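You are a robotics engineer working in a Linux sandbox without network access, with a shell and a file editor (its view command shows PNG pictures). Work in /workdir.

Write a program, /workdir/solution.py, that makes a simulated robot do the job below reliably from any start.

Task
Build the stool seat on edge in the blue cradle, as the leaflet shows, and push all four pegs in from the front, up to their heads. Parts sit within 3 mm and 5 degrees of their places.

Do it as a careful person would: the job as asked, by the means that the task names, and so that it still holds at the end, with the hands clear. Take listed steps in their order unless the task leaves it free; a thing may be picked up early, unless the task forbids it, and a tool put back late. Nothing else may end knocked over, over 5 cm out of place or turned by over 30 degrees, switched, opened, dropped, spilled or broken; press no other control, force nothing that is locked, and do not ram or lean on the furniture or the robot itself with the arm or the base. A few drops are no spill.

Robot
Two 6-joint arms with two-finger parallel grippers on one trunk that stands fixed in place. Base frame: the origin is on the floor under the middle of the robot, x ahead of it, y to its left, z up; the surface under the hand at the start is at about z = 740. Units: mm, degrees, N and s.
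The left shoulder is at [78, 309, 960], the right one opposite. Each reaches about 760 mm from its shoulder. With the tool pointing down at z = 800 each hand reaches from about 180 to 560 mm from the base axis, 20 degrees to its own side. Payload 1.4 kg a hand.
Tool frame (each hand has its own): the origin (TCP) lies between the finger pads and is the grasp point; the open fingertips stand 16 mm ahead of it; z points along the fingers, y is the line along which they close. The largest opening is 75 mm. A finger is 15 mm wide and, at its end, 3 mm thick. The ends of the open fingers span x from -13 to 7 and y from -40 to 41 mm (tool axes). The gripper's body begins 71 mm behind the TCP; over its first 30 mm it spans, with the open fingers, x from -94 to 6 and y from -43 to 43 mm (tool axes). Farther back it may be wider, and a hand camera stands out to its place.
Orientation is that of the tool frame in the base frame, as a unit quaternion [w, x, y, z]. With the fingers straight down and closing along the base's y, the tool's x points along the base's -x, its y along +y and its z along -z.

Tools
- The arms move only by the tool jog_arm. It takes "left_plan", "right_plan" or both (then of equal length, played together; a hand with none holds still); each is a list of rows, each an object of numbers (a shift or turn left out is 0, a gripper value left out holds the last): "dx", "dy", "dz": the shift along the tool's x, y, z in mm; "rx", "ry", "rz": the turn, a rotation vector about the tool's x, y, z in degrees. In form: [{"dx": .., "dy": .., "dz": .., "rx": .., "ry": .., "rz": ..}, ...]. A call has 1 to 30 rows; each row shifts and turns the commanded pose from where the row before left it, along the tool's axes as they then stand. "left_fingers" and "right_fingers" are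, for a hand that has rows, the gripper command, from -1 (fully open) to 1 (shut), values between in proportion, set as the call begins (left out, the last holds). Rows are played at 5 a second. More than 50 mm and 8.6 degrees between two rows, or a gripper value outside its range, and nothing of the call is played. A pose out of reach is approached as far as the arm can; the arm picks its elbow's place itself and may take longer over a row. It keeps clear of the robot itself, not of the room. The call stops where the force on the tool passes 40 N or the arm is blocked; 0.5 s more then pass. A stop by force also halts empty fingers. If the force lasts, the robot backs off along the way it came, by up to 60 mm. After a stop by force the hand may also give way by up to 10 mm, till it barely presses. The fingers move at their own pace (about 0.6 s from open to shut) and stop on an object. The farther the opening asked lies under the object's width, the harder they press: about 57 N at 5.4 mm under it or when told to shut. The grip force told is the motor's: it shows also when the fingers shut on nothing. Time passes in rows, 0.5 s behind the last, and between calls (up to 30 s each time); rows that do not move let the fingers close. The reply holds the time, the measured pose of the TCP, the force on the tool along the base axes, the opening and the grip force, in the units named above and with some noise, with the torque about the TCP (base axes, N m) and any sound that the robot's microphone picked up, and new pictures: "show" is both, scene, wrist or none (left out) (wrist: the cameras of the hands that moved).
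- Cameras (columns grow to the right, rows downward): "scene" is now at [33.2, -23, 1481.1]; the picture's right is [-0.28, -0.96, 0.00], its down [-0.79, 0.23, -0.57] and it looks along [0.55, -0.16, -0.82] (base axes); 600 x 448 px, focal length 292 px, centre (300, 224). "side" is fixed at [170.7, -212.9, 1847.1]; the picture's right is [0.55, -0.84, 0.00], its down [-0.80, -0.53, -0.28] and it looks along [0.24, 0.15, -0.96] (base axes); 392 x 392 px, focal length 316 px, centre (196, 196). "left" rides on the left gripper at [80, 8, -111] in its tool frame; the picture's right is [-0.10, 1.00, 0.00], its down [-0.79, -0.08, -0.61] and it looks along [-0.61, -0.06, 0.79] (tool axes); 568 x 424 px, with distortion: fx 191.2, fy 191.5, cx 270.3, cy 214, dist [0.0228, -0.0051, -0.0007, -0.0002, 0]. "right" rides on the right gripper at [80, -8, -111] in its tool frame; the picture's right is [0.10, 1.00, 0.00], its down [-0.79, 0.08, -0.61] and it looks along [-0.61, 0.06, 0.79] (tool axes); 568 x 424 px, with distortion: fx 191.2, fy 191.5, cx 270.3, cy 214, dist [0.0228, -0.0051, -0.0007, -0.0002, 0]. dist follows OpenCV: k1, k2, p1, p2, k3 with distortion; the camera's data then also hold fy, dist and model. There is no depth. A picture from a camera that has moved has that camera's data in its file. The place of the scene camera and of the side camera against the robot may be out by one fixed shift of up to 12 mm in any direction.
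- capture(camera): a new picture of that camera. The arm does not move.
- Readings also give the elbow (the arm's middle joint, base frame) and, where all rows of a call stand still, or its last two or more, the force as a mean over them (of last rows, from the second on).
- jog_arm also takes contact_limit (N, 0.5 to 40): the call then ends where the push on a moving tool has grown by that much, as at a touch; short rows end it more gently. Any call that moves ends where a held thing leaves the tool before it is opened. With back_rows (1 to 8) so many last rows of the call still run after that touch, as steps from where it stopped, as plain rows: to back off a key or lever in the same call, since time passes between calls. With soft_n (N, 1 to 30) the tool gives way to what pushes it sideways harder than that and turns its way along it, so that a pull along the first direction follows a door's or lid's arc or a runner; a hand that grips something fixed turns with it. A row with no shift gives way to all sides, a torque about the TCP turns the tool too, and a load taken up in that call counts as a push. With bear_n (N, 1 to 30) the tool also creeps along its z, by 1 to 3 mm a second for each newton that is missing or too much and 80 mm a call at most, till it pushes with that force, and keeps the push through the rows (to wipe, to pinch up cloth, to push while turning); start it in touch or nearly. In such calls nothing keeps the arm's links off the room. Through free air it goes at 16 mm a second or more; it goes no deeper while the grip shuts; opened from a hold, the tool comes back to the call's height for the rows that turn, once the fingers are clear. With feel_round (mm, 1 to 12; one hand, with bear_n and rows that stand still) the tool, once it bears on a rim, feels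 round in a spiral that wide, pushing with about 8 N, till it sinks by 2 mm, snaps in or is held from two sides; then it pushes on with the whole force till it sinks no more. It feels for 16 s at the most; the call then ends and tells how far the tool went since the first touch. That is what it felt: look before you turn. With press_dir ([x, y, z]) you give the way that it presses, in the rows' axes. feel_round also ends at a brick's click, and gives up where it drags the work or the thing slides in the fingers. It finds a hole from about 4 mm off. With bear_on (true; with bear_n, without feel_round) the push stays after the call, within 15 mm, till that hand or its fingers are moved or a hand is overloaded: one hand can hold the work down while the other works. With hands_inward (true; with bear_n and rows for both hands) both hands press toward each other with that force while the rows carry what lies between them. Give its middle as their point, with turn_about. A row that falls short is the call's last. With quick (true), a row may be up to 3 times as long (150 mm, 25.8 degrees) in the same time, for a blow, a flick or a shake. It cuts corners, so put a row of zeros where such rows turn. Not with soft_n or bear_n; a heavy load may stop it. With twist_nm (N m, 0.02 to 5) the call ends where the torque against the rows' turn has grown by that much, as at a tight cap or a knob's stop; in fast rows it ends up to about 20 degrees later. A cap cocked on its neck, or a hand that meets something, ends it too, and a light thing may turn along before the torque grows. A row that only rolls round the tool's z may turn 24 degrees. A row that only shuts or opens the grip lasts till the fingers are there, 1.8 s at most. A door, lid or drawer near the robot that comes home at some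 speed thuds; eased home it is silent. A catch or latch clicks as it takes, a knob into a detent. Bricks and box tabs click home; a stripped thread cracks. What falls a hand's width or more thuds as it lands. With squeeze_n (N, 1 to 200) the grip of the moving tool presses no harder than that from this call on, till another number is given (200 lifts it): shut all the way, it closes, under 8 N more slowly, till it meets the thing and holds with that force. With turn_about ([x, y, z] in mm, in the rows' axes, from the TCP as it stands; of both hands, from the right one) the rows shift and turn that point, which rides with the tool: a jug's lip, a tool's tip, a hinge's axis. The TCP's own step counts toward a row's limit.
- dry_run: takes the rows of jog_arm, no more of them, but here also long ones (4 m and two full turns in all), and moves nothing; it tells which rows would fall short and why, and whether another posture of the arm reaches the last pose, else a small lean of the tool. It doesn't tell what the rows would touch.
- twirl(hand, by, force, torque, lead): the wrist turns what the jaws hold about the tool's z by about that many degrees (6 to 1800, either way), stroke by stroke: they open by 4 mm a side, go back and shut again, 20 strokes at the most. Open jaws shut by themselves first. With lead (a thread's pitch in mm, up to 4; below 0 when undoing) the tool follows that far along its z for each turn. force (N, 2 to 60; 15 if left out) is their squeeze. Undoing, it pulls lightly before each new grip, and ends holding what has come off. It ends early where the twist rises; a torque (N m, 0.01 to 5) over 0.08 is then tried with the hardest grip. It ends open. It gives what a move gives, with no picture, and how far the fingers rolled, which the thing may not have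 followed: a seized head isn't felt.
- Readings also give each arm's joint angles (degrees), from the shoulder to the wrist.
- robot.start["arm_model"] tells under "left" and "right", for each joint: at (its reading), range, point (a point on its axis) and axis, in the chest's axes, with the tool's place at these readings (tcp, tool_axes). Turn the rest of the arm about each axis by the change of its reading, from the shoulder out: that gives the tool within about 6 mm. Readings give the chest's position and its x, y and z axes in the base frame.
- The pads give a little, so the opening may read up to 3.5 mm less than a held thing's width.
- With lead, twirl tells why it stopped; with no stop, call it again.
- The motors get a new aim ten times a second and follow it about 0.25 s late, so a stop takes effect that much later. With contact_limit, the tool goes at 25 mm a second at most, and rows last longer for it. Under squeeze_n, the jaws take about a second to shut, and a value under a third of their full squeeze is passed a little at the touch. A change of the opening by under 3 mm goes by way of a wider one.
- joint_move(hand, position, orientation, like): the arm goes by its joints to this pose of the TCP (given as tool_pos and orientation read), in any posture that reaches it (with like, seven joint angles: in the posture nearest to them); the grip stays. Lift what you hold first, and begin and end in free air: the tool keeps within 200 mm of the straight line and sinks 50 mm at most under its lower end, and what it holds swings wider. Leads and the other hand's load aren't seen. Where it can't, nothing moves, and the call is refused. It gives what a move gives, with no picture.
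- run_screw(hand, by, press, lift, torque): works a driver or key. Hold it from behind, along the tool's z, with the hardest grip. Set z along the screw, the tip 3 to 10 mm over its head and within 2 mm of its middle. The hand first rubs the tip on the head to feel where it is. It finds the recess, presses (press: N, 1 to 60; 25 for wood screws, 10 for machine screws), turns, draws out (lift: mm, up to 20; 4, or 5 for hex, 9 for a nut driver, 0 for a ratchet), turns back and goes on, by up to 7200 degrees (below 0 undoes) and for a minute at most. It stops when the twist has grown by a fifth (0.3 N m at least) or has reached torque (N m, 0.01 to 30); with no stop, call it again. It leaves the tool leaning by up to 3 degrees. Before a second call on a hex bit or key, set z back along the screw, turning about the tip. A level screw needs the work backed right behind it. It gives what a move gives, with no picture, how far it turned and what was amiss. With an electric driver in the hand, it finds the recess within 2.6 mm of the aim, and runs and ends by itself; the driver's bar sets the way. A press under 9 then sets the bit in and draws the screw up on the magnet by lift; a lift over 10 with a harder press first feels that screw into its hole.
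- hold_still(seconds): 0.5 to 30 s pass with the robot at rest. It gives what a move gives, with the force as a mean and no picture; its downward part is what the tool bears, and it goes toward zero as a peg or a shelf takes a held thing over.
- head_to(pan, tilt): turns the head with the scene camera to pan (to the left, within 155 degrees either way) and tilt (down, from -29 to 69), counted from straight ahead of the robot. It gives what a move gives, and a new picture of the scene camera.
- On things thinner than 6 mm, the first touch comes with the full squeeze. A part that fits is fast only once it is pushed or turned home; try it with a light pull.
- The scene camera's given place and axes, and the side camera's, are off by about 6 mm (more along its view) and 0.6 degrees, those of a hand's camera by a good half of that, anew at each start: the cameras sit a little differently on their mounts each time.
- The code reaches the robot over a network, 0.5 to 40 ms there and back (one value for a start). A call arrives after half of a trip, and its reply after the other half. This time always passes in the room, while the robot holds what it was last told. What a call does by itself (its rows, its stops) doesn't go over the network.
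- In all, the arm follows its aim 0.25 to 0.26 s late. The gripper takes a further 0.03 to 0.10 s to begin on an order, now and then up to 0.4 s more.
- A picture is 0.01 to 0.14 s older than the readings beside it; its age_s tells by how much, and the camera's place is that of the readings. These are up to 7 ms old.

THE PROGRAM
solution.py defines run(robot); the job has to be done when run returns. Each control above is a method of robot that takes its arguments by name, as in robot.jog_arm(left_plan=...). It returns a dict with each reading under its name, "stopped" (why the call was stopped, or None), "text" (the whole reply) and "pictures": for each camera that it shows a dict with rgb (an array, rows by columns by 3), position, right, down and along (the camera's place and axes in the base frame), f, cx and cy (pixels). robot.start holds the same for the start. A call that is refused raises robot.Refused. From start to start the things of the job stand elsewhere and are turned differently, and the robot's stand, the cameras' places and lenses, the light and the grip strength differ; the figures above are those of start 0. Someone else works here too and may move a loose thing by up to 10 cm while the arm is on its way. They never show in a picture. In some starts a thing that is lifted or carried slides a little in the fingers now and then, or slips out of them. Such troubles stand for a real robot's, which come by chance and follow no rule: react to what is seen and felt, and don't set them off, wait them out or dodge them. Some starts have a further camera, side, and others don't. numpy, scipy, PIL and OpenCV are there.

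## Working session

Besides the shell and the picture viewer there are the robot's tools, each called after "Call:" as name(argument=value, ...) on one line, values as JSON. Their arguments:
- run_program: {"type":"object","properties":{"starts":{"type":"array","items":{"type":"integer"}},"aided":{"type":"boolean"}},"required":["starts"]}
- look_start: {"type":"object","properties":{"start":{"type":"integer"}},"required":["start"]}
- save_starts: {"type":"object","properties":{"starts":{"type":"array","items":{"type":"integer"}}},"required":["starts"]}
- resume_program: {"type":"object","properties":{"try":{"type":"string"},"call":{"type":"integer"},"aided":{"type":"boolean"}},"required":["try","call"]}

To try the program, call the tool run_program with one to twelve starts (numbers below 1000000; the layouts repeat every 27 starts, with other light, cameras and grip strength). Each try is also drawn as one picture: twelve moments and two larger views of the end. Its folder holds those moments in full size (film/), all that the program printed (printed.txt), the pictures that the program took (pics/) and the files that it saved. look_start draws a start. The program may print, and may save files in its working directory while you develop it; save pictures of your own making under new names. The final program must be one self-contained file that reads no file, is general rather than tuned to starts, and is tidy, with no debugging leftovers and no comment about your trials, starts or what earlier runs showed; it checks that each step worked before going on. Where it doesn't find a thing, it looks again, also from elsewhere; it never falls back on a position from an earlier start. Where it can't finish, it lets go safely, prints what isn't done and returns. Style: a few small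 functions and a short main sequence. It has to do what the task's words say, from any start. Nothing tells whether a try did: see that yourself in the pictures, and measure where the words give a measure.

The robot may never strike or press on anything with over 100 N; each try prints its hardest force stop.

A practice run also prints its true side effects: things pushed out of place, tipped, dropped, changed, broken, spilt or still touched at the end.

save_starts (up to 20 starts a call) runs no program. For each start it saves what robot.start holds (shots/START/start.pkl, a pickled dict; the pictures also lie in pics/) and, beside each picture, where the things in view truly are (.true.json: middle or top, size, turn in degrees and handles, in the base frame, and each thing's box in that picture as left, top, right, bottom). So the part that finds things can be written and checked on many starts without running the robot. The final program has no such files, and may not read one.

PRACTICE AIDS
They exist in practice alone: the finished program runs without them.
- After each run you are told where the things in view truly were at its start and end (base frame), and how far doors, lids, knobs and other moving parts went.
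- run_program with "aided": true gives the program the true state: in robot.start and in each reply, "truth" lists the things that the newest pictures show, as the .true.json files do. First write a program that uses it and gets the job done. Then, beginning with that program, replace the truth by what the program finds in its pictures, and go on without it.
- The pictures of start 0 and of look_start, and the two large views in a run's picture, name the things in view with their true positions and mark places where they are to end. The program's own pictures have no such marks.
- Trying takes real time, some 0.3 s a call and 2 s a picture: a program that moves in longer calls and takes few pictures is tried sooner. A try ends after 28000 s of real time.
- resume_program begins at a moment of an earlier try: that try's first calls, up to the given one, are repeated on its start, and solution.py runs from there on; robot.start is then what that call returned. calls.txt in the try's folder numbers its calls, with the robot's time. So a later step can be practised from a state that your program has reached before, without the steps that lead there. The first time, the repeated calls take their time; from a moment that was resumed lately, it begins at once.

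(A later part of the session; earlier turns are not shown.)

```bash
cd /workdir && ls && wc -l src/*.py dev/*.py
```

```text
dev
pics
runs
shots
solution.py
src
src_v1
start0
tmp
    68 src/a_geometry.py
    84 src/b_shapes.py
   132 src/c_tracker.py
   235 src/d_arm.py
   162 src/e_bench.py
   120 src/g_grasps.py
   173 src/h_steps.py
    30 dev/base0.py
    19 dev/base1.py
    30 dev/base2.py
     8 dev/build.py
    81 dev/dbg.py
    18 dev/fake.py
    27 dev/geo0.py
    27 dev/kin0.py
   974 dev/lib.py
    28 dev/replay.py
   131 dev/trk.py
   130 dev/vis0.py
    14 dev/x1.py
    13 dev/x2.py
    22 dev/x3.py
    11 dev/x4.py
    15 dev/x5.py
    14 dev/x6.py
    15 dev/x7.py
     8 dev/x8.py
    20 dev/x9.py
  2609 total
```

```bash
cd /workdir && cat src/a_geometry.py src/b_shapes.py src/c_tracker.py
```

```text
"""Builds the stool seat on edge in the cradle: rail, three slats, top rail, four pegs.

Every part is found and tracked by fitting the edges of its model to the camera pictures. The
arms are soft and their readings inexact, so each arm is calibrated on the cradle as it works,
and every part is lined up by sight before it is pushed home. Units: mm, degrees, N.
"""
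import itertools

import cv2
import numpy as np
from numpy.linalg import inv, norm, solve
from scipy.spatial import ConvexHull, cKDTree
from scipy.spatial.transform import Rotation

RNG = np.random.default_rng(0)
EYE = np.eye(4)
UP = np.array([0., 0., 1.])
SIDES = (-1, 1)


class Setback(Exception):
    """A step did not work out; the job goes on from what the cameras then show."""


# ---------------------------------------------------------------- poses

def pose(position=(0, 0, 0), axes=EYE[:3, :3]):
    T = np.eye(4)
    T[:3, :3], T[:3, 3] = axes, position
    return T


def twist(v):
    """The pose of a shift v[:3] and a rotation vector v[3:]."""
    return pose(v[:3], cv2.Rodrigues(np.radians(np.array(v[3:], float)))[0])


def untwist(T):
    return np.r_[T[:3, 3], Rotation.from_matrix(T[:3, :3]).as_rotvec(degrees=True)]


def shift(x=0, y=0, z=0):
    return pose((x, y, z))


def turn(x=0, y=0, z=0):
    return twist((0, 0, 0, x, y, z))


def apply(T, points):
    return np.asarray(points, float) @ T[:3, :3].T + T[:3, 3]


def adjoint(T):
    """Turns small twists in the frame T into twists in the frame that T is given in."""
    A = np.zeros((6, 6))
    A[:3, :3] = A[3:, 3:] = T[:3, :3]
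    A[:3, 3:] = np.radians(np.cross(T[:3, 3], T[:3, :3].T).T)
    return A


def spread(*sigmas):
    """The covariance of a twist, from six deviations or one for shifts and one for turns."""
    return np.diag(np.repeat(np.square(sigmas, dtype=float), 6 // len(sigmas)))


def box(x0, x1, y0, y1, z0, z1):
    return list(itertools.product((x0, x1), (y0, y1), (z0, z1)))


# ---------------------------------------------------------------- models of the things

class Shape:
    """Convex solids and flat marks, with points sampled along their edges."""

    def __init__(self, solids, marks=(), spacing=2.5):
        solids = [np.array(corners, float) for corners in solids]
        self.bounds = [(v.min(0), v.max(0)) for v in solids]
        self.hulls, edges = [], []
        for v in solids:
            planes = ConvexHull(v).equations
            planes = planes[np.unique(planes.round(4) + 0., axis=0, return_index=True)[1]]
            on = np.abs(v @ planes[:, :3].T + planes[:, 3]) < 1e-3
            self.hulls.append(planes)
            edges += [(v[i], v[j], planes[on[i] & on[j]]) for i in range(len(v)) for j in range(i)
                      if (on[i] & on[j]).sum() == 2]
        for line, normal in marks:
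            line, plane = np.array(line, float), np.r_[normal, -np.dot(normal, line[0])]
            edges += [(a, b, np.array([plane, plane])) for a, b in zip(line, line[1:])]
        samples = [(a + (b - a) * (k + .5) / n, (b - a) / n, faces, number)
                   for number, (a, b, faces) in enumerate(edges)
                   for n in [int(norm(b - a) / spacing)] for k in range(n)]
        self.points, self.steps, self.faces, self.edge = map(np.array, zip(*samples))
        bend = (self.faces[:, 0, :3] * self.faces[:, 1, :3]).sum(1)
        self.blunt = (bend > .5) & (bend < .9999)

    def hides(self, eye, points):
        """Which of the points the solids hide from the eye."""
        hidden = np.zeros(len(points), bool)
        for planes in self.hulls:
            rate = (points - eye) @ planes[:, :3].T + 1e-9
            t = -(planes[:, :3] @ eye + planes[:, 3] + .3) / rate
            hidden |= np.where(rate < 0, t, 0).max(1) < np.where(rate > 0, t, 1).min(1).clip(None, 1)
        return hidden


def opening(axis, level, centre, half):
    """The rim of a rectangular hole in the face that lies at that level along the axis."""
    rim = np.array([(-1, -1), (1, -1), (1, 1), (-1, 1), (-1, -1)]) * half + centre
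    return np.insert(rim.astype(float), axis, level, axis=1), np.sign(level) * np.eye(3)[axis]


def tapered(axis, *sections):
    """The corners of a bar along the axis; a section is its level and two half widths."""
    return [np.insert(np.array([a * u, b * v], float), axis, level)
            for level, u, v in sections for a in SIDES for b in SIDES]


def cradle_solids():
    solids = [box(-70.3, 66.8, -140, 140, 3.4, 20.1), box(-23.8, 28.3, -135, 135, 20.1, 33.2)]
    for s in SIDES:
        solids.append([(x, s * y, z) for y in (40.4, 110.8) for x, z in
                       ((12.9, 33.2), (23.2, 33.2), (23.2, 60), (15.9, 60), (12.9, 57))])
        solids.append([(x, s * y, z) for x in (-19.6, 19.8) for y, z in
                       ((116.2, 33.2), (133.6, 33.2), (133.6, 50), (120.3, 50), (116.2, 47))])
        solids.append([(x, s * y, z) for y in (98.4, 114.7) for x, z in
                       ((-13, 33.2), (-23.1, 33.2), (-23.1, 41), (-15.1, 41), (-13, 39))])
    return solids


# In the cradle's axes: x from the front to the back, y along the rails, z up.
PITCH = 72
CRADLE = Shape(cradle_solids(), spacing=3)
RAIL = Shape([box(-12, 12, -115, 115, -15, 15)],
             [opening(2, 15 * s, (0, y), (4.25, 15.25)) for s in SIDES for y in (-PITCH, 0, PITCH)]
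             + [opening(0, 12 * s, (y, 0), (3.4, 3.4)) for s in SIDES for y in (-PITCH, PITCH)], 2)
SLAT = Shape([box(-6.8, 6.8, -26.8, 26.8, -79.5, 79.5)]
             + [tapered(2, (79.5 * s, 4, 15), (106 * s, 4, 15), (109 * s, 2.25, 13.25)) for s in SIDES],
             [opening(0, 4 * s, (0, z), (3.65, 3.65)) for s in SIDES for z in (-95, 95)], 1.5)
PEG = Shape([box(-22.5, -.7, -6.55, 6.55, -6.55, 6.55), tapered(0, (-.7, 3, 3), (19.5, 3, 3), (22.5, 1.5, 1.5))],
            spacing=1)
SOCKET = Shape([box(-15, 15, -33, 33, -110, -80)])
FLIPS = [EYE, turn(x=180), turn(y=180), turn(z=180)]
SYMMETRIES = {RAIL: FLIPS, SLAT: FLIPS, PEG: [turn(x=a) for a in (0, 90, 180, 270)]}

# In the tool's axes; a finger's y counts from its pad.
FINGER_OUTLINE = np.array([(-62, 3.7, -40), (-6.5, -.5, 14), (6.9, .2, 16), (4, 5.1, 13),
                           (4, 6.35, -2), (3, 13.2, -18), (2, 25.8, -45)])
FINGER_SECTIONS = np.array([(16, -12, 7, 3), (-2, -26, 6, 6.5), (-45, -66, 3, 26), (-68, -86, 2, 31)])
FINGERS = [Shape([[(x, s * y, z) for z, x0, x1, thick in FINGER_SECTIONS for x in (x0, x1) for y in (0, thick)]],
                 spacing=20) for s in SIDES]
PALM = Shape([box(-94, 6, -45, 45, -101, -62), box(-76, -12, -32, 32, -170, -101)], spacing=20)


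# ---------------------------------------------------------------- fitting models to pictures

def sharpened(image):
    """The picture, crisped up as far as it takes to give all cameras about the same sharpness."""
    def slopes(picture, blur):
        return np.hypot(*np.gradient(cv2.GaussianBlur(picture.mean(2), (0, 0), blur)))

    detail, broad, fine = image - cv2.GaussianBlur(image, (0, 0), 1.3), slopes(image, 2), slopes(image, .5)
    edges = (broad > np.percentile(broad, 95)) & (fine >= .9 * cv2.dilate(fine, np.ones((3, 3))))
    return (image + float(np.clip(2.4 * (2.8 - np.median(fine[edges] / broad[edges])), 0, 2.5)) * detail).clip(0)


class View:
    """A picture, its camera's pose T and the bodies that are known to block its sight."""

    def __init__(self, picture):
        self.image = sharpened(picture['rgb'].astype(np.float32) / 255)
        self.raw = picture['rgb']  #dbg
        axes = np.column_stack([picture[key] for key in ('right', 'down', 'along')])
        self.T = pose(picture['position'], Rotation.from_matrix(axes).as_matrix())
        self.focal = np.array([picture['f'], picture.get('fy', picture['f'])])
        self.centre = np.array([picture['cx'], picture['cy']])
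        self.distortion = picture.get('dist', [0] * 5)
        self.blockers = []

    def project(self, points):
        p = apply(inv(self.T), points)
        depth = np.maximum(p[..., 2], 1e-3)
        x, y = p[..., 0] / depth, p[..., 1] / depth
        k1, k2, p1, p2, k3 = self.distortion
        r = np.minimum(x * x + y * y, 4.5)
        g = 1 + r * (k1 + r * (k2 + r * k3))
        return np.stack([x * g + 2 * p1 * x * y + p2 * (r + 2 * x * x),
                         y * g + 2 * p2 * x * y + p1 * (r + 2 * y * y)], -1) * self.focal + self.centre

    def frames(self, pixels):
        return ((pixels > 3) & (pixels < np.array(self.image.shape[1::-1]) - 4)).all(-1)


def outline(view, bodies, others):
    """The bodies' visible edge points, with their pixels, normals in the picture and weights."""
    eye, found = view.T[:3, 3], []
    for number, (shape, T) in enumerate(bodies):
        facing = shape.faces @ np.r_[apply(inv(T), eye), 1] > 0
        keep = facing.any(1) & ~(facing.all(1) & shape.blunt)
        found.append((apply(T, shape.points[keep]), shape.steps[keep] @ T[:3, :3].T, shape.edge[keep] + 1000 * number))
    points, steps, edge = map(np.concatenate, zip(*found))
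    seen = view.frames(view.project(points))
    for shape, T in [*bodies, *others, *view.blockers]:
        back = inv(T)
        seen[seen] = ~shape.hides(apply(back, eye), apply(back, points[seen]))
    points, steps, edge = points[seen], steps[seen], edge[seen]
    pixels = view.project(points)
    along = view.project(points + steps / 2) - view.project(points - steps / 2)
    length = norm(along, axis=1) + 1e-9
    normals, weights = along[:, ::-1] * [-1, 1] / length[:, None], np.minimum(length / 3, 1.3)
    a, b = cKDTree(pixels).query_pairs(4, output_type='ndarray').T
    blurred = ((edge[a] != edge[b]) & (np.abs((normals[a] * normals[b]).sum(1)) > .8)
               & (np.abs(((pixels[a] - pixels[b]) * normals[a]).sum(1)) < 2.2))
    weights[np.r_[a[blurred], b[blurred]]] *= .25
    return points, pixels, normals, weights


def nearest_edges(view, pixels, normals, reach):
    """For each half-pixel offset along each normal: the nearest edge in the picture and its strength."""
    offsets = np.arange(-reach - 1.5, reach + 1.6, .5)
    profile = 0
    for aside in (-1.2, 0, 1.2):
        spots = (pixels + aside * normals[:, ::-1] * [-1, 1])[:, None] + offsets[:, None] * normals[:, None]
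        profile += cv2.remap(view.image, spots.astype(np.float32), None, cv2.INTER_CUBIC,
                             borderMode=cv2.BORDER_REPLICATE) / 3
    change = profile[:, 4:] - profile[:, :-4]
    slope = norm(change - .5 * change.mean(2, keepdims=True), axis=2)
    a, b, c, offsets = slope[:, :-2], slope[:, 1:-1], slope[:, 2:], offsets[3:-3]
    contrast = 14.3 * b / (profile[:, 3:-3].mean(2) + .05)
    peak = (b >= a) & (b > c) & (contrast > .3)
    place = np.where(peak, offsets + .25 * (a - c) / np.minimum(a - 2 * b + c, -1e-9), 1e3)
    strength = np.where(peak, contrast ** 2 / (contrast ** 2 + 1), 0)
    rows, index = np.arange(len(pixels))[:, None], np.arange(len(offsets))
    below = np.maximum.accumulate(np.where(peak, index, 0), 1)
    above = np.minimum.accumulate(np.where(peak, index, index[-1])[:, ::-1], 1)[:, ::-1]
    pull = [strength[rows, i] / (1 + (place[rows, i] - offsets) ** 2) for i in (below, above)]
    best = np.where(pull[0] > pull[1], below, above)
    return place[rows, best], strength[rows, best]


class Fit:
    """The motion that lays bodies on their edges in a view, given its covariance in some frame.

    move: that motion, in the world; twist and cov: the same in the frame, and what is left unsure;
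    weight: how much edge should be visible; quality: the share of it that was found.
    """

    def __init__(self, view, bodies, frame, cov, others=(), guesses=200):
        basis, u = np.linalg.cholesky(cov), np.zeros(6)
        self.quality, self.weight, information = 0, 0, np.eye(6)
        for count, scale in ((guesses, 1), (guesses // 5 + 1, .25), (1, 0), (1, 0)):
            move = frame @ twist(basis @ u) @ inv(frame)
            points, pixels, normals, weights = outline(view, [(s, move @ T) for s, T in bodies], others)
            if len(points) < 8:
                break
            self.weight = weights.sum()
            if count > 1 and len(points) > 400:
                some = RNG.choice(len(points), 400, replace=False)
                points, pixels, normals, weights = points[some], pixels[some], normals[some], weights[some]
            nudged = [view.project(points + .01 * (b[:3] + np.cross(np.radians(b[3:]), points)))
                      for b in (adjoint(shift(*(move @ frame)[:3, 3] - frame[:3, 3]) @ frame) @ basis).T]
            J = 100 * ((np.array(nudged) - pixels) * normals).sum(2).T
            tries = RNG.normal(size=(count, 6)) * scale * (np.arange(count) > 0)[:, None]
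            reach = int(np.clip(4 + 2.5 * scale * np.percentile(norm(J, axis=1), 80), 4, 45))
            u, self.quality, information = descend(u, tries, J, weights, *nearest_edges(view, pixels, normals, reach))
        self.twist, self.cov = basis @ u, basis @ inv(information) @ basis.T
        self.move = frame @ twist(self.twist) @ inv(frame)
        self.found = self.weight > 8 and self.quality > .5


def descend(u, tries, J, weights, place, strength):
    """Robust least squares from many starting points at once; gives the best of them."""
    rows, middle = np.arange(len(J)), place.shape[1] // 2
    JJ = (J[:, :, None] * J[:, None]).reshape(len(J), -1)
    for width in (4, 3, 2.5, 2, 1.5, 1.2, 1, .8, .8) if len(tries) > 1 else (.8, .7, .6, .6):
        offsets = tries @ J.T
        i = np.clip(np.rint(2 * offsets) + middle, 0, 2 * middle).astype(int)
        miss = place[rows, i] - offsets
        match = weights * strength[rows, i] / (1 + (miss / width) ** 2)
        w = match / (width ** 2 + miss ** 2)
        information = (w @ JJ).reshape(-1, 6, 6) + np.eye(6)
        tries = tries + solve(information, ((w * miss) @ J - tries - u)[..., None])[..., 0]
    best = np.argmax(match.sum(1) - .5 * ((tries + u) ** 2).sum(1))
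    return u + tries[best], match[best].sum() / weights.sum(), information[best]
```

```bash
cd /workdir && cat src/d_arm.py src/e_bench.py
```

```text
# ---------------------------------------------------------------- the arms

OPEN = 75
DRAG = np.array([.45, 1.8, 1., 1.5, 1.05, .9])  # how far each joint trails its aim, to begin with
RUN_UP = .8  # a joint stops repeatably only after this much travel in one direction

# An arm's errors: per joint an offset, a backlash, a sag and a passing error; a shift of its base;
# a twist of its tool.
OFFSET, BACKLASH, SAG, PASSING, BASE, TOOL = (slice(a, b) for a, b in
                                              ((0, 6), (6, 12), (12, 18), (18, 24), (24, 27), (27, 33)))
ERROR_SIZES = np.r_[[2] * 6, [.25] * 6, [.7] * 6, [.1, .12, .12, .25, .25, .25], [8] * 3, [1] * 3, [.4] * 3]


def finger_points():
    points = []
    for z in (16, 11, 5, -2, -10, -20, -31, -43, -55, -68):
        x0, x1, thick = (np.interp(-z, -FINGER_SECTIONS[:, 0], column) for column in FINGER_SECTIONS.T[1:])
        points += [(x, y, z) for x in np.linspace(x0, x1, int((x1 - x0) / 11) + 2) for y in (0, thick)]
    return np.array(points)


# The hand as balls (x, y, z, radius): palm, motor and the camera's rod.
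FINGER_POINTS = finger_points()
HAND_BALLS = np.array([(x, y, -86, 18) for x in (-80, -56, -32, -8) for y in (-30, -10, 10, 30)]
                      + [(-44, 0, -120, 35), (-44, 0, -155, 38), (10, 0, -130, 14), (35, 0, -130, 14),
                         (60, 0, -125, 14)])


def hand_bodies(T, width):
    return [(PALM, T), *((finger, T @ shift(y=s * width / 2)) for s, finger in zip(SIDES, FINGERS))]


def with_radius(points, radius):
    return np.c_[points, np.full(len(points), radius)]


def eased(path):
    """The path without its first point, and slowing down at its end."""
    path = list(path)
    for k in range(2):
        if np.abs(path[-1] - path[-2]).max() > .6:
            path.insert(-1, .3 * path[-2] + .7 * path[-1])
    return path[1:]


class Arm:
    """One arm. Joint angles q and poses are true ones, as far as its errors have been learned."""

    def __init__(self, robot, name):
        self.robot, self.name = robot, name
        start, model = robot.start, robot.start['arm_model'][name]
        chest = pose(start['chest position'], Rotation.from_matrix(np.transpose(start['chest axes'])).as_matrix())
        self.used = np.diff(model['range'])[:, 0] > 0
        self.zero, self.limits, pivots, axes = (np.array(model[key])[self.used] for key in ('at', 'range', 'point', 'axis'))
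        self.pivots, self.axes = apply(chest, pivots), axes @ chest[:3, :3].T / norm(axes, axis=1)[:, None]
        self.screws = np.zeros((6, 4, 4))
        self.screws[:, :3, :3] = np.cross(np.eye(3), self.axes[:, None])
        self.screws[:, :3, 3] = np.cross(self.pivots, self.axes)
        self.rest = chest @ pose(model['tcp'], Rotation.from_matrix(np.transpose(model['tool_axes'])).as_matrix())
        self.errors, self.cov = np.zeros(len(ERROR_SIZES)), np.diag(ERROR_SIZES ** 2)
        self.side, self.bias, self.drag = np.zeros(6), np.zeros(6), DRAG.copy()
        self.read(start)
        self.aim = self.reading.copy()
        self.mount = inv(self.chain(self.reading)[0]) @ View(start['pictures'][name]).T
        self.held, self.grip, self.grip_cov = None, EYE, None

    def chain(self, q):
        """The tool's pose, the joints' pivots, and the tool's twist (own axes) per degree of each joint."""
        angles = np.radians(q - self.zero)[:, None, None]
        turns = EYE + np.sin(angles) * self.screws + (1 - np.cos(angles)) * (self.screws @ self.screws)
        links = np.array(list(itertools.accumulate(turns, np.matmul)))
        T = links[-1] @ self.rest
        pivots = (links[:, :3, :3] @ self.pivots[..., None])[..., 0] + links[:, :3, 3]
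        axes = (links[:, :3, :3] @ self.axes[..., None])[..., 0] @ T[:3, :3]
        return T, pivots, np.hstack([np.radians(np.cross(axes, (T[:3, 3] - pivots) @ T[:3, :3])), axes]).T

    def invert(self, goal, q):
        """The joint angles nearest to q for that pose of the bare chain, and by how much they miss it."""
        scale = np.array([1, 1, 1, 3, 3, 3])
        for _ in range(25):
            T, _, J = self.chain(q)
            step = inv(T) @ goal
            miss = np.r_[step[:3, 3], np.degrees(cv2.Rodrigues(step[:3, :3])[0][:, 0])] * scale
            J = J * scale[:, None]
            change = solve(J.T @ J + .01 * np.eye(6), J.T @ miss)
            before, q = q, np.clip(q + change / max(1, np.abs(change).max() / 25), *self.limits.T)
            if np.abs(q - before).max() < 1e-3:
                break
        return q, norm(miss)

    def read(self, reply):
        w, *xyz = reply[self.name + '_orientation']
        T = pose(reply[self.name + '_tool_pos'], Rotation.from_quat([*xyz, w]).as_matrix())
        self.reading = self.invert(T, np.array(reply[self.name + '_joint angles'])[self.used])[0]
        self.width = reply[self.name + '_width']

    def error_terms(self, q):
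        """The matrix that turns the error parameters into errors of the joint angles."""
        T, _, J = self.chain(q)
        load = T[2, :3] @ (J[:3] + np.radians(np.cross(J[3:].T, [-40, 0, -90])).T) / 5
        return np.hstack([np.eye(6), np.diag(self.side), np.diag(load), np.eye(6), np.zeros((6, 9))])

    @property
    def q(self):
        return self.reading + self.error_terms(self.reading) @ self.errors

    def place(self, q):
        return shift(*self.errors[BASE]) @ self.chain(q)[0] @ twist(self.errors[TOOL])

    @property
    def T(self):
        return self.place(self.q)

    def reach(self, T, near=None):
        """The joint angles for a pose of the tool, or None where it is out of reach."""
        goal = shift(*-self.errors[BASE]) @ T @ inv(twist(self.errors[TOOL]))
        if near is None:
            wrist, rest = (apply(P, (-44, 0, -170)) - self.pivots[0] for P in (goal, self.rest))
            swing = np.degrees(np.arctan2(wrist[1], wrist[0]) - np.arctan2(rest[1], rest[0]))
            near = np.r_[self.zero[0] + swing * self.axes[0, 2], 20, 80, 20, 90, 0]
        q, miss = self.invert(goal, near)
        return q if miss < .3 and self.leeway(q) > 0 else None

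    def leeway(self, q):
        """How far the joints are from the ends of their useful ranges."""
        return min((q - self.limits[:, 0]).min(), (self.limits[:, 1] - q).min()) - 2.5

    def sensitivity(self):
        """The tool's twist per unit of each error parameter."""
        T, _, J = self.chain(self.q)
        H = J @ self.error_terms(self.reading)
        H[:3, BASE], H[:, TOOL] = T[:3, :3].T, np.eye(6)
        return H

    def doubt(self):
        H = self.sensitivity()
        return H @ self.cov @ H.T

    def calibrate(self, fit):
        """Takes in a fit of fixed things that was made in the tool's frame with self.doubt()."""
        doubt = self.doubt()
        gain = self.cov @ self.sensitivity().T @ inv(doubt)
        self.errors += gain @ untwist(inv(twist(fit.twist)))
        self.cov -= gain @ (doubt - fit.cov) @ gain.T

    def forget(self, share):
        """Lets the passing errors fade by that share."""
        keep = np.ones(len(self.errors))
        keep[PASSING] = 1 - share
        self.errors *= keep
        self.cov = self.cov * keep * keep[:, None] + np.diag((1 - keep ** 2) * ERROR_SIZES ** 2)

    def hand_balls(self, width, T, fine=False):
        """The hand at pose T as balls (x, y, z, radius)."""
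        points = np.vstack([(FINGER_POINTS + (0, width / 2, 0)) * (1, s, 1) for s in SIDES])
        fingers = with_radius(points, 0) if fine else with_radius(points[::5], 6)
        balls = np.vstack([fingers, HAND_BALLS, [*self.mount[:3, 3] + (3, 0, -6), 20]])
        return np.c_[apply(T, balls[:, :3]), balls[:, 3]]

    def balls(self, q, width=None, load=True, fine=False):
        """The arm from the elbow on, its hand and its load as balls."""
        T, pivots = self.place(q), self.chain(q)[1] + self.errors[BASE]
        balls = [self.hand_balls(self.width if width is None else width, T, fine),
                 with_radius(np.vstack([np.linspace(pivots[2], pivots[3], 6), pivots[4]]), 48)]
        if load and self.held:
            balls.append(with_radius(apply(T @ self.grip, self.held.shape.points[::5 if fine else 20]), 0))
        return np.vstack(balls)

    def play(self, aims, **options):
        """Sends the motors through these joint aims. Tells whether all of it was played."""
        poses, rows = [self.chain(self.aim)[0]], []
        for a, b in zip([self.aim, *aims], aims):
            step = untwist(inv(poses[-1]) @ self.chain(b)[0])
            count = int(max(norm(step[:3]) / 45, norm(step[3:]) / 7.5)) + 1
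            poses += [self.chain(q)[0] for q in np.linspace(a, b, count + 1)[1:]]
        for a, b in zip(poses, poses[1:]):
            rows.append(dict(zip(('dx', 'dy', 'dz', 'rx', 'ry', 'rz'), untwist(inv(a) @ b).tolist())))
        for first in range(0, len(rows), 30):
            reply = self.robot.jog_arm(**{self.name + '_plan': rows[first:first + 30]}, **options)
            self.read(reply)
            if reply['stopped'] or any('out of reach' in key for key in reply):
                self.aim, self.bias, self.side = self.reading.copy(), np.zeros(6), np.zeros(6)
                print('!! short', reply['stopped'], [k for k in reply if 'reach' in k])  #dbg
                return False
        self.aim = aims[-1]
        return True

    def follow(self, path, free=True, push=0):
        """Moves through true joint angles, leading each joint by its drag. In free air that is learned."""
        aims, last, run = [], self.q, np.zeros(6)
        path = eased([last, *path])
        for q in path:
            side = np.where(np.abs(q - last) > .05, np.sign(q - last), self.side)
            run = np.where(side == self.side, run, 0) + np.abs(q - last)
            self.side, last = side, q
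            aims.append(q - self.error_terms(q) @ self.errors + self.bias + side * self.drag)
        travel = np.abs(path[-1] - self.q).max()
        done = self.play(aims + [aims[-1] + push])
        jlog(self, path, run, free)  #dbg
        if done and free:
            surprise = np.clip(self.aim - self.reading - self.bias - self.side * self.drag, -1.5, 1.5) * (run > .6)
            self.bias += .45 * surprise
            self.drag += .2 * surprise * self.side
        self.forget(min(1, (.15 if free else .6) + travel / 20))
        return done

    def line(self, goal, step=12):
        """The joint path that takes the tool straight to the goal."""
        start, path = self.T, [self.q]
        change = untwist(inv(start) @ goal)
        count = int(max(norm(change[:3]) / step, norm(change[3:]) / 4)) + 1
        for k in range(count):
            path.append(self.reach(start @ twist(change * (k + 1) / count), path[-1]))
            if path[-1] is None:
                raise Setback(f'the {self.name} hand does not reach far enough')
        return path[1:]

    def slide(self, offset, **options):
        return self.follow(self.line(shift(*offset) @ self.T), **options)

    def settle(self, goal, way, back=8):
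        """Stops exactly at the goal, each joint arriving as it would go on along the way."""
        start = self.line(shift(*-back * way) @ goal)
        end = self.reach(goal, start[-1])
        if end is None:
            raise Setback(f'the {self.name} hand does not reach far enough')
        step = end - start[-1]
        side = np.where((np.abs(step) > .1) | (self.side == 0), np.copysign(1, step), self.side)
        run_up = np.linspace(end - side * np.maximum(np.abs(step), RUN_UP), end, 5)
        return self.follow([*start[:-1], run_up[0], run_up[0], *run_up])

    def fingers(self, width):
        self.play([self.aim] * 4, **{self.name + '_fingers': float(np.clip(1 - 2 * width / OPEN, -1, 1))})


# ---------------------------------------------------------------- the stool

class Joint:
    """Where a part goes in the cradle, what it goes into, which way, how deep, and its leading points."""

    def __init__(self, name, shape, place, hosts, axis, depth, tips):
        self.name, self.shape, self.T, self.hosts = name, shape, shift(*place), hosts
        self.axis, self.depth, self.tips = np.array(axis, float), depth, np.array(tips, float)


RAIL_TIPS = [(0, -PITCH - 15, -15), (0, PITCH + 15, -15)]
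BOTTOM = Joint('bottom rail', RAIL, (0, 0, 48.5), [], -UP, 27, RAIL_TIPS)
SLATS = [Joint(f'{name} slat', SLAT, (0, y, 143.5), [BOTTOM], -UP, 29, [(0, -15, -109), (0, 15, -109)])
         for name, y in (('middle', 0), ('right', -PITCH), ('left', PITCH))]
TOP = Joint('top rail', RAIL, (0, 0, 238.5), SLATS, -UP, 29, RAIL_TIPS)
PEGS = [Joint(f'{name} peg of the {hosts[0].name}', PEG, hosts[0].T[:3, 3] + (-11.3, y, 0), hosts, (1, 0, 0), 23.2, [(22.5, 0, 0)])
        for hosts in ([BOTTOM], [TOP, *SLATS]) for name, y in (('right', -PITCH), ('left', PITCH))]
JOINTS = [BOTTOM, *SLATS, TOP, *PEGS]


# ---------------------------------------------------------------- what stands on the bench

BOARD = 9  # the parts boards' height over the table


class Part:
    """A thing with its pose T in the world."""

    def __init__(self, shape, T):
        self.shape, self.T = shape, T


class Bench:
    """The robot and all that is known of its workplace."""

    def __init__(self, robot):
        self.robot = robot
        self.arms = [Arm(robot, name) for name in ('left', 'right')]
        self.cradle, self.loose, self.sockets, self.built = None, [], [], []
        self.sway = EYE  # how the work has moved in the cradle

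    def other(self, arm):
        return self.arms[arm is self.arms[0]]

    def seat(self, joint):
        return self.sway @ self.cradle.T @ joint.T

    def way(self, joint):
        return self.seat(joint)[:3, :3] @ joint.axis

    def offset(self, joint, T):
        """How far a part at T still has to go in, and how far its leading points are off to the side."""
        off = apply(inv(self.seat(joint)) @ T, joint.tips) - joint.tips
        togo = -off @ joint.axis
        return togo.max(), np.abs(off + togo[:, None] * joint.axis).max()

    def bodies(self, things):
        return [(thing.shape, self.seat(thing) if thing in JOINTS else thing.T) for thing in things]

    def standing(self, *but):
        """The bodies of all things that stand on the bench."""
        return self.bodies(thing for thing in [self.cradle, *self.built, *self.loose, *self.sockets] if thing not in but)

    def loads(self):
        return [(arm.held.shape, arm.T @ arm.grip) for arm in self.arms if arm.held]

    def hands(self):
        return [body for arm in self.arms for body in hand_bodies(arm.T, arm.width)]

    def fit(self, view, things, frame, cov):
        """Fits some of the things, moved as one, to a view."""
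        fit = Fit(view, self.bodies(things), frame, cov, self.standing(*things) + self.loads())
        note(view, 'fixed' if self.cradle in things else 'near' if things[0] in JOINTS else 'part', fit, [(s, fit.move @ T) for s, T in self.bodies(things)], self.standing(*things) + self.loads())  #dbg
        return fit

    def view(self, arm, steady=True):
        """A new picture from a hand's camera. The arm is calibrated on the cradle, and on the work if that is steady."""
        reply = self.robot.jog_arm(**{arm.name + '_plan': [{}]}, show='wrist')
        arm.read(reply)
        view = View(reply['pictures'][arm.name])
        view.arm = arm  #dbg
        view.T, view.blockers = arm.T @ arm.mount, self.hands()
        fit = self.fit(view, [self.cradle, *self.built * steady], arm.T, arm.doubt())
        if fit.weight > 40 and fit.quality > .5:
            arm.calibrate(fit)
        view.T, view.blockers = arm.T @ arm.mount, self.hands()
        return view

    def refit(self, view, part, cov):
        """Updates a part's pose from a view, if it shows there about where it is expected."""
        fit = self.fit(view, [part], part.T, cov)
        if fit.found:
            part.T = fit.move @ part.T
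        return fit.found


class Room:
    """The obstacles for one arm at one moment."""

    def __init__(self, bench, arm, more=(), floor=BOARD, but=(), alone=False):
        self.arm, self.cradle = arm, bench.cradle.T
        blocks = [(T, bounds) for shape, T in [*bench.standing(*but), *more] for bounds in shape.bounds]
        blocks += [(self.cradle, [(-2000, -2000, -500), (2000, 2000, floor)]),  # the table
                   (self.cradle, [(175, -230, 0), (900, 230, 290)]),  # the leaflet
                   (self.cradle, [(340, -2000, 0), (900, 2000, 2000)]),  # the wall
                   (EYE, [(-200, -400, 840), (140, 400, 930)]), (EYE, [(-200, -90, 840), (70, 90, 1600)])]  # the trunk
        self.frames = np.array([inv(T @ shift(*np.mean(bounds, 0))) for T, bounds in blocks])
        self.halves = np.array([np.ptp(bounds, axis=0) / 2 for _, bounds in blocks])
        other = bench.other(arm)
        self.balls = None if alone else other.balls(other.q, load=other.held not in but)

    def clearance(self, q, width=None, load=True):
        balls = self.arm.balls(q, width, load, fine=True)
        local = np.abs(self.frames[:, :3, :3] @ balls[:, :3].T + self.frames[:, :3, 3:]) - self.halves[..., None]
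        gaps = norm(local.clip(0), axis=1) + local.max(1).clip(None, 0) - balls[:, 3]
        if self.balls is None:
            return gaps.min()
        balls = self.arm.balls(q, width, load)
        apart = norm(balls[:, None, :3] - self.balls[:, :3], axis=2) - balls[:, 3:] - self.balls[:, 3]
        return min(gaps.min(), apart.min() - 10)

    def steps(self, a, b, length):
        ends = [self.arm.place(q)[:3, 3] for q in (a, (a + b) / 2, b)]
        count = int(max(norm(np.diff(ends, axis=0), axis=1).sum() / length, np.abs(b - a).max() * 6 / length)) + 1
        return np.linspace(a, b, count + 1)[1:]

    def route(self, goal, margin=25):
        """A free joint path to the goal; it may be tighter than the margin only near its ends."""
        start = self.arm.q
        ends = [(self.arm.place(q)[:3, 3], self.clearance(q) - 2) for q in (start, goal)]

        def free(a, b):
            for q in RNG.permutation(self.steps(a, b, 18)):
                here = self.arm.place(q)[:3, 3]
                if self.clearance(q) < min(margin, *(gap + .2 * norm(here - end) for end, gap in ends)):
                    return False
            return True

        if free(start, goal):
            return self.steps(start, goal, 35)
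        trees = [[[start]], [[goal]]]
        for attempt in range(600):
            via = start + (goal - start) * RNG.random() + RNG.normal(size=6) * min(40, 8 + attempt / 4) - (0, 8, 0, 0, 0, 0)
            if self.arm.leeway(via) < 0 or self.clearance(via) < margin:
                continue
            legs = [next((path + [via] for path in tree[:1] + sorted(tree[1:], key=lambda p: norm(p[-1] - via))[:2]
                          if free(path[-1], via)), None) for tree in trees]
            if all(legs):
                path = legs[0] + legs[1][-2::-1]
                return np.vstack([self.steps(a, b, 35) for a, b in zip(path, path[1:])])
            for tree, leg in zip(trees, legs):
                tree += [leg] if leg else []
        raise Setback(f'no free way for the {self.arm.name} hand')


def travel(bench, arm, goal):
    """Takes the tool to a pose, round all obstacles."""
    q = arm.reach(goal)
    if q is None or not arm.follow(Room(bench, arm).route(q)):
        raise Setback(f'the {arm.name} hand did not get through')
```

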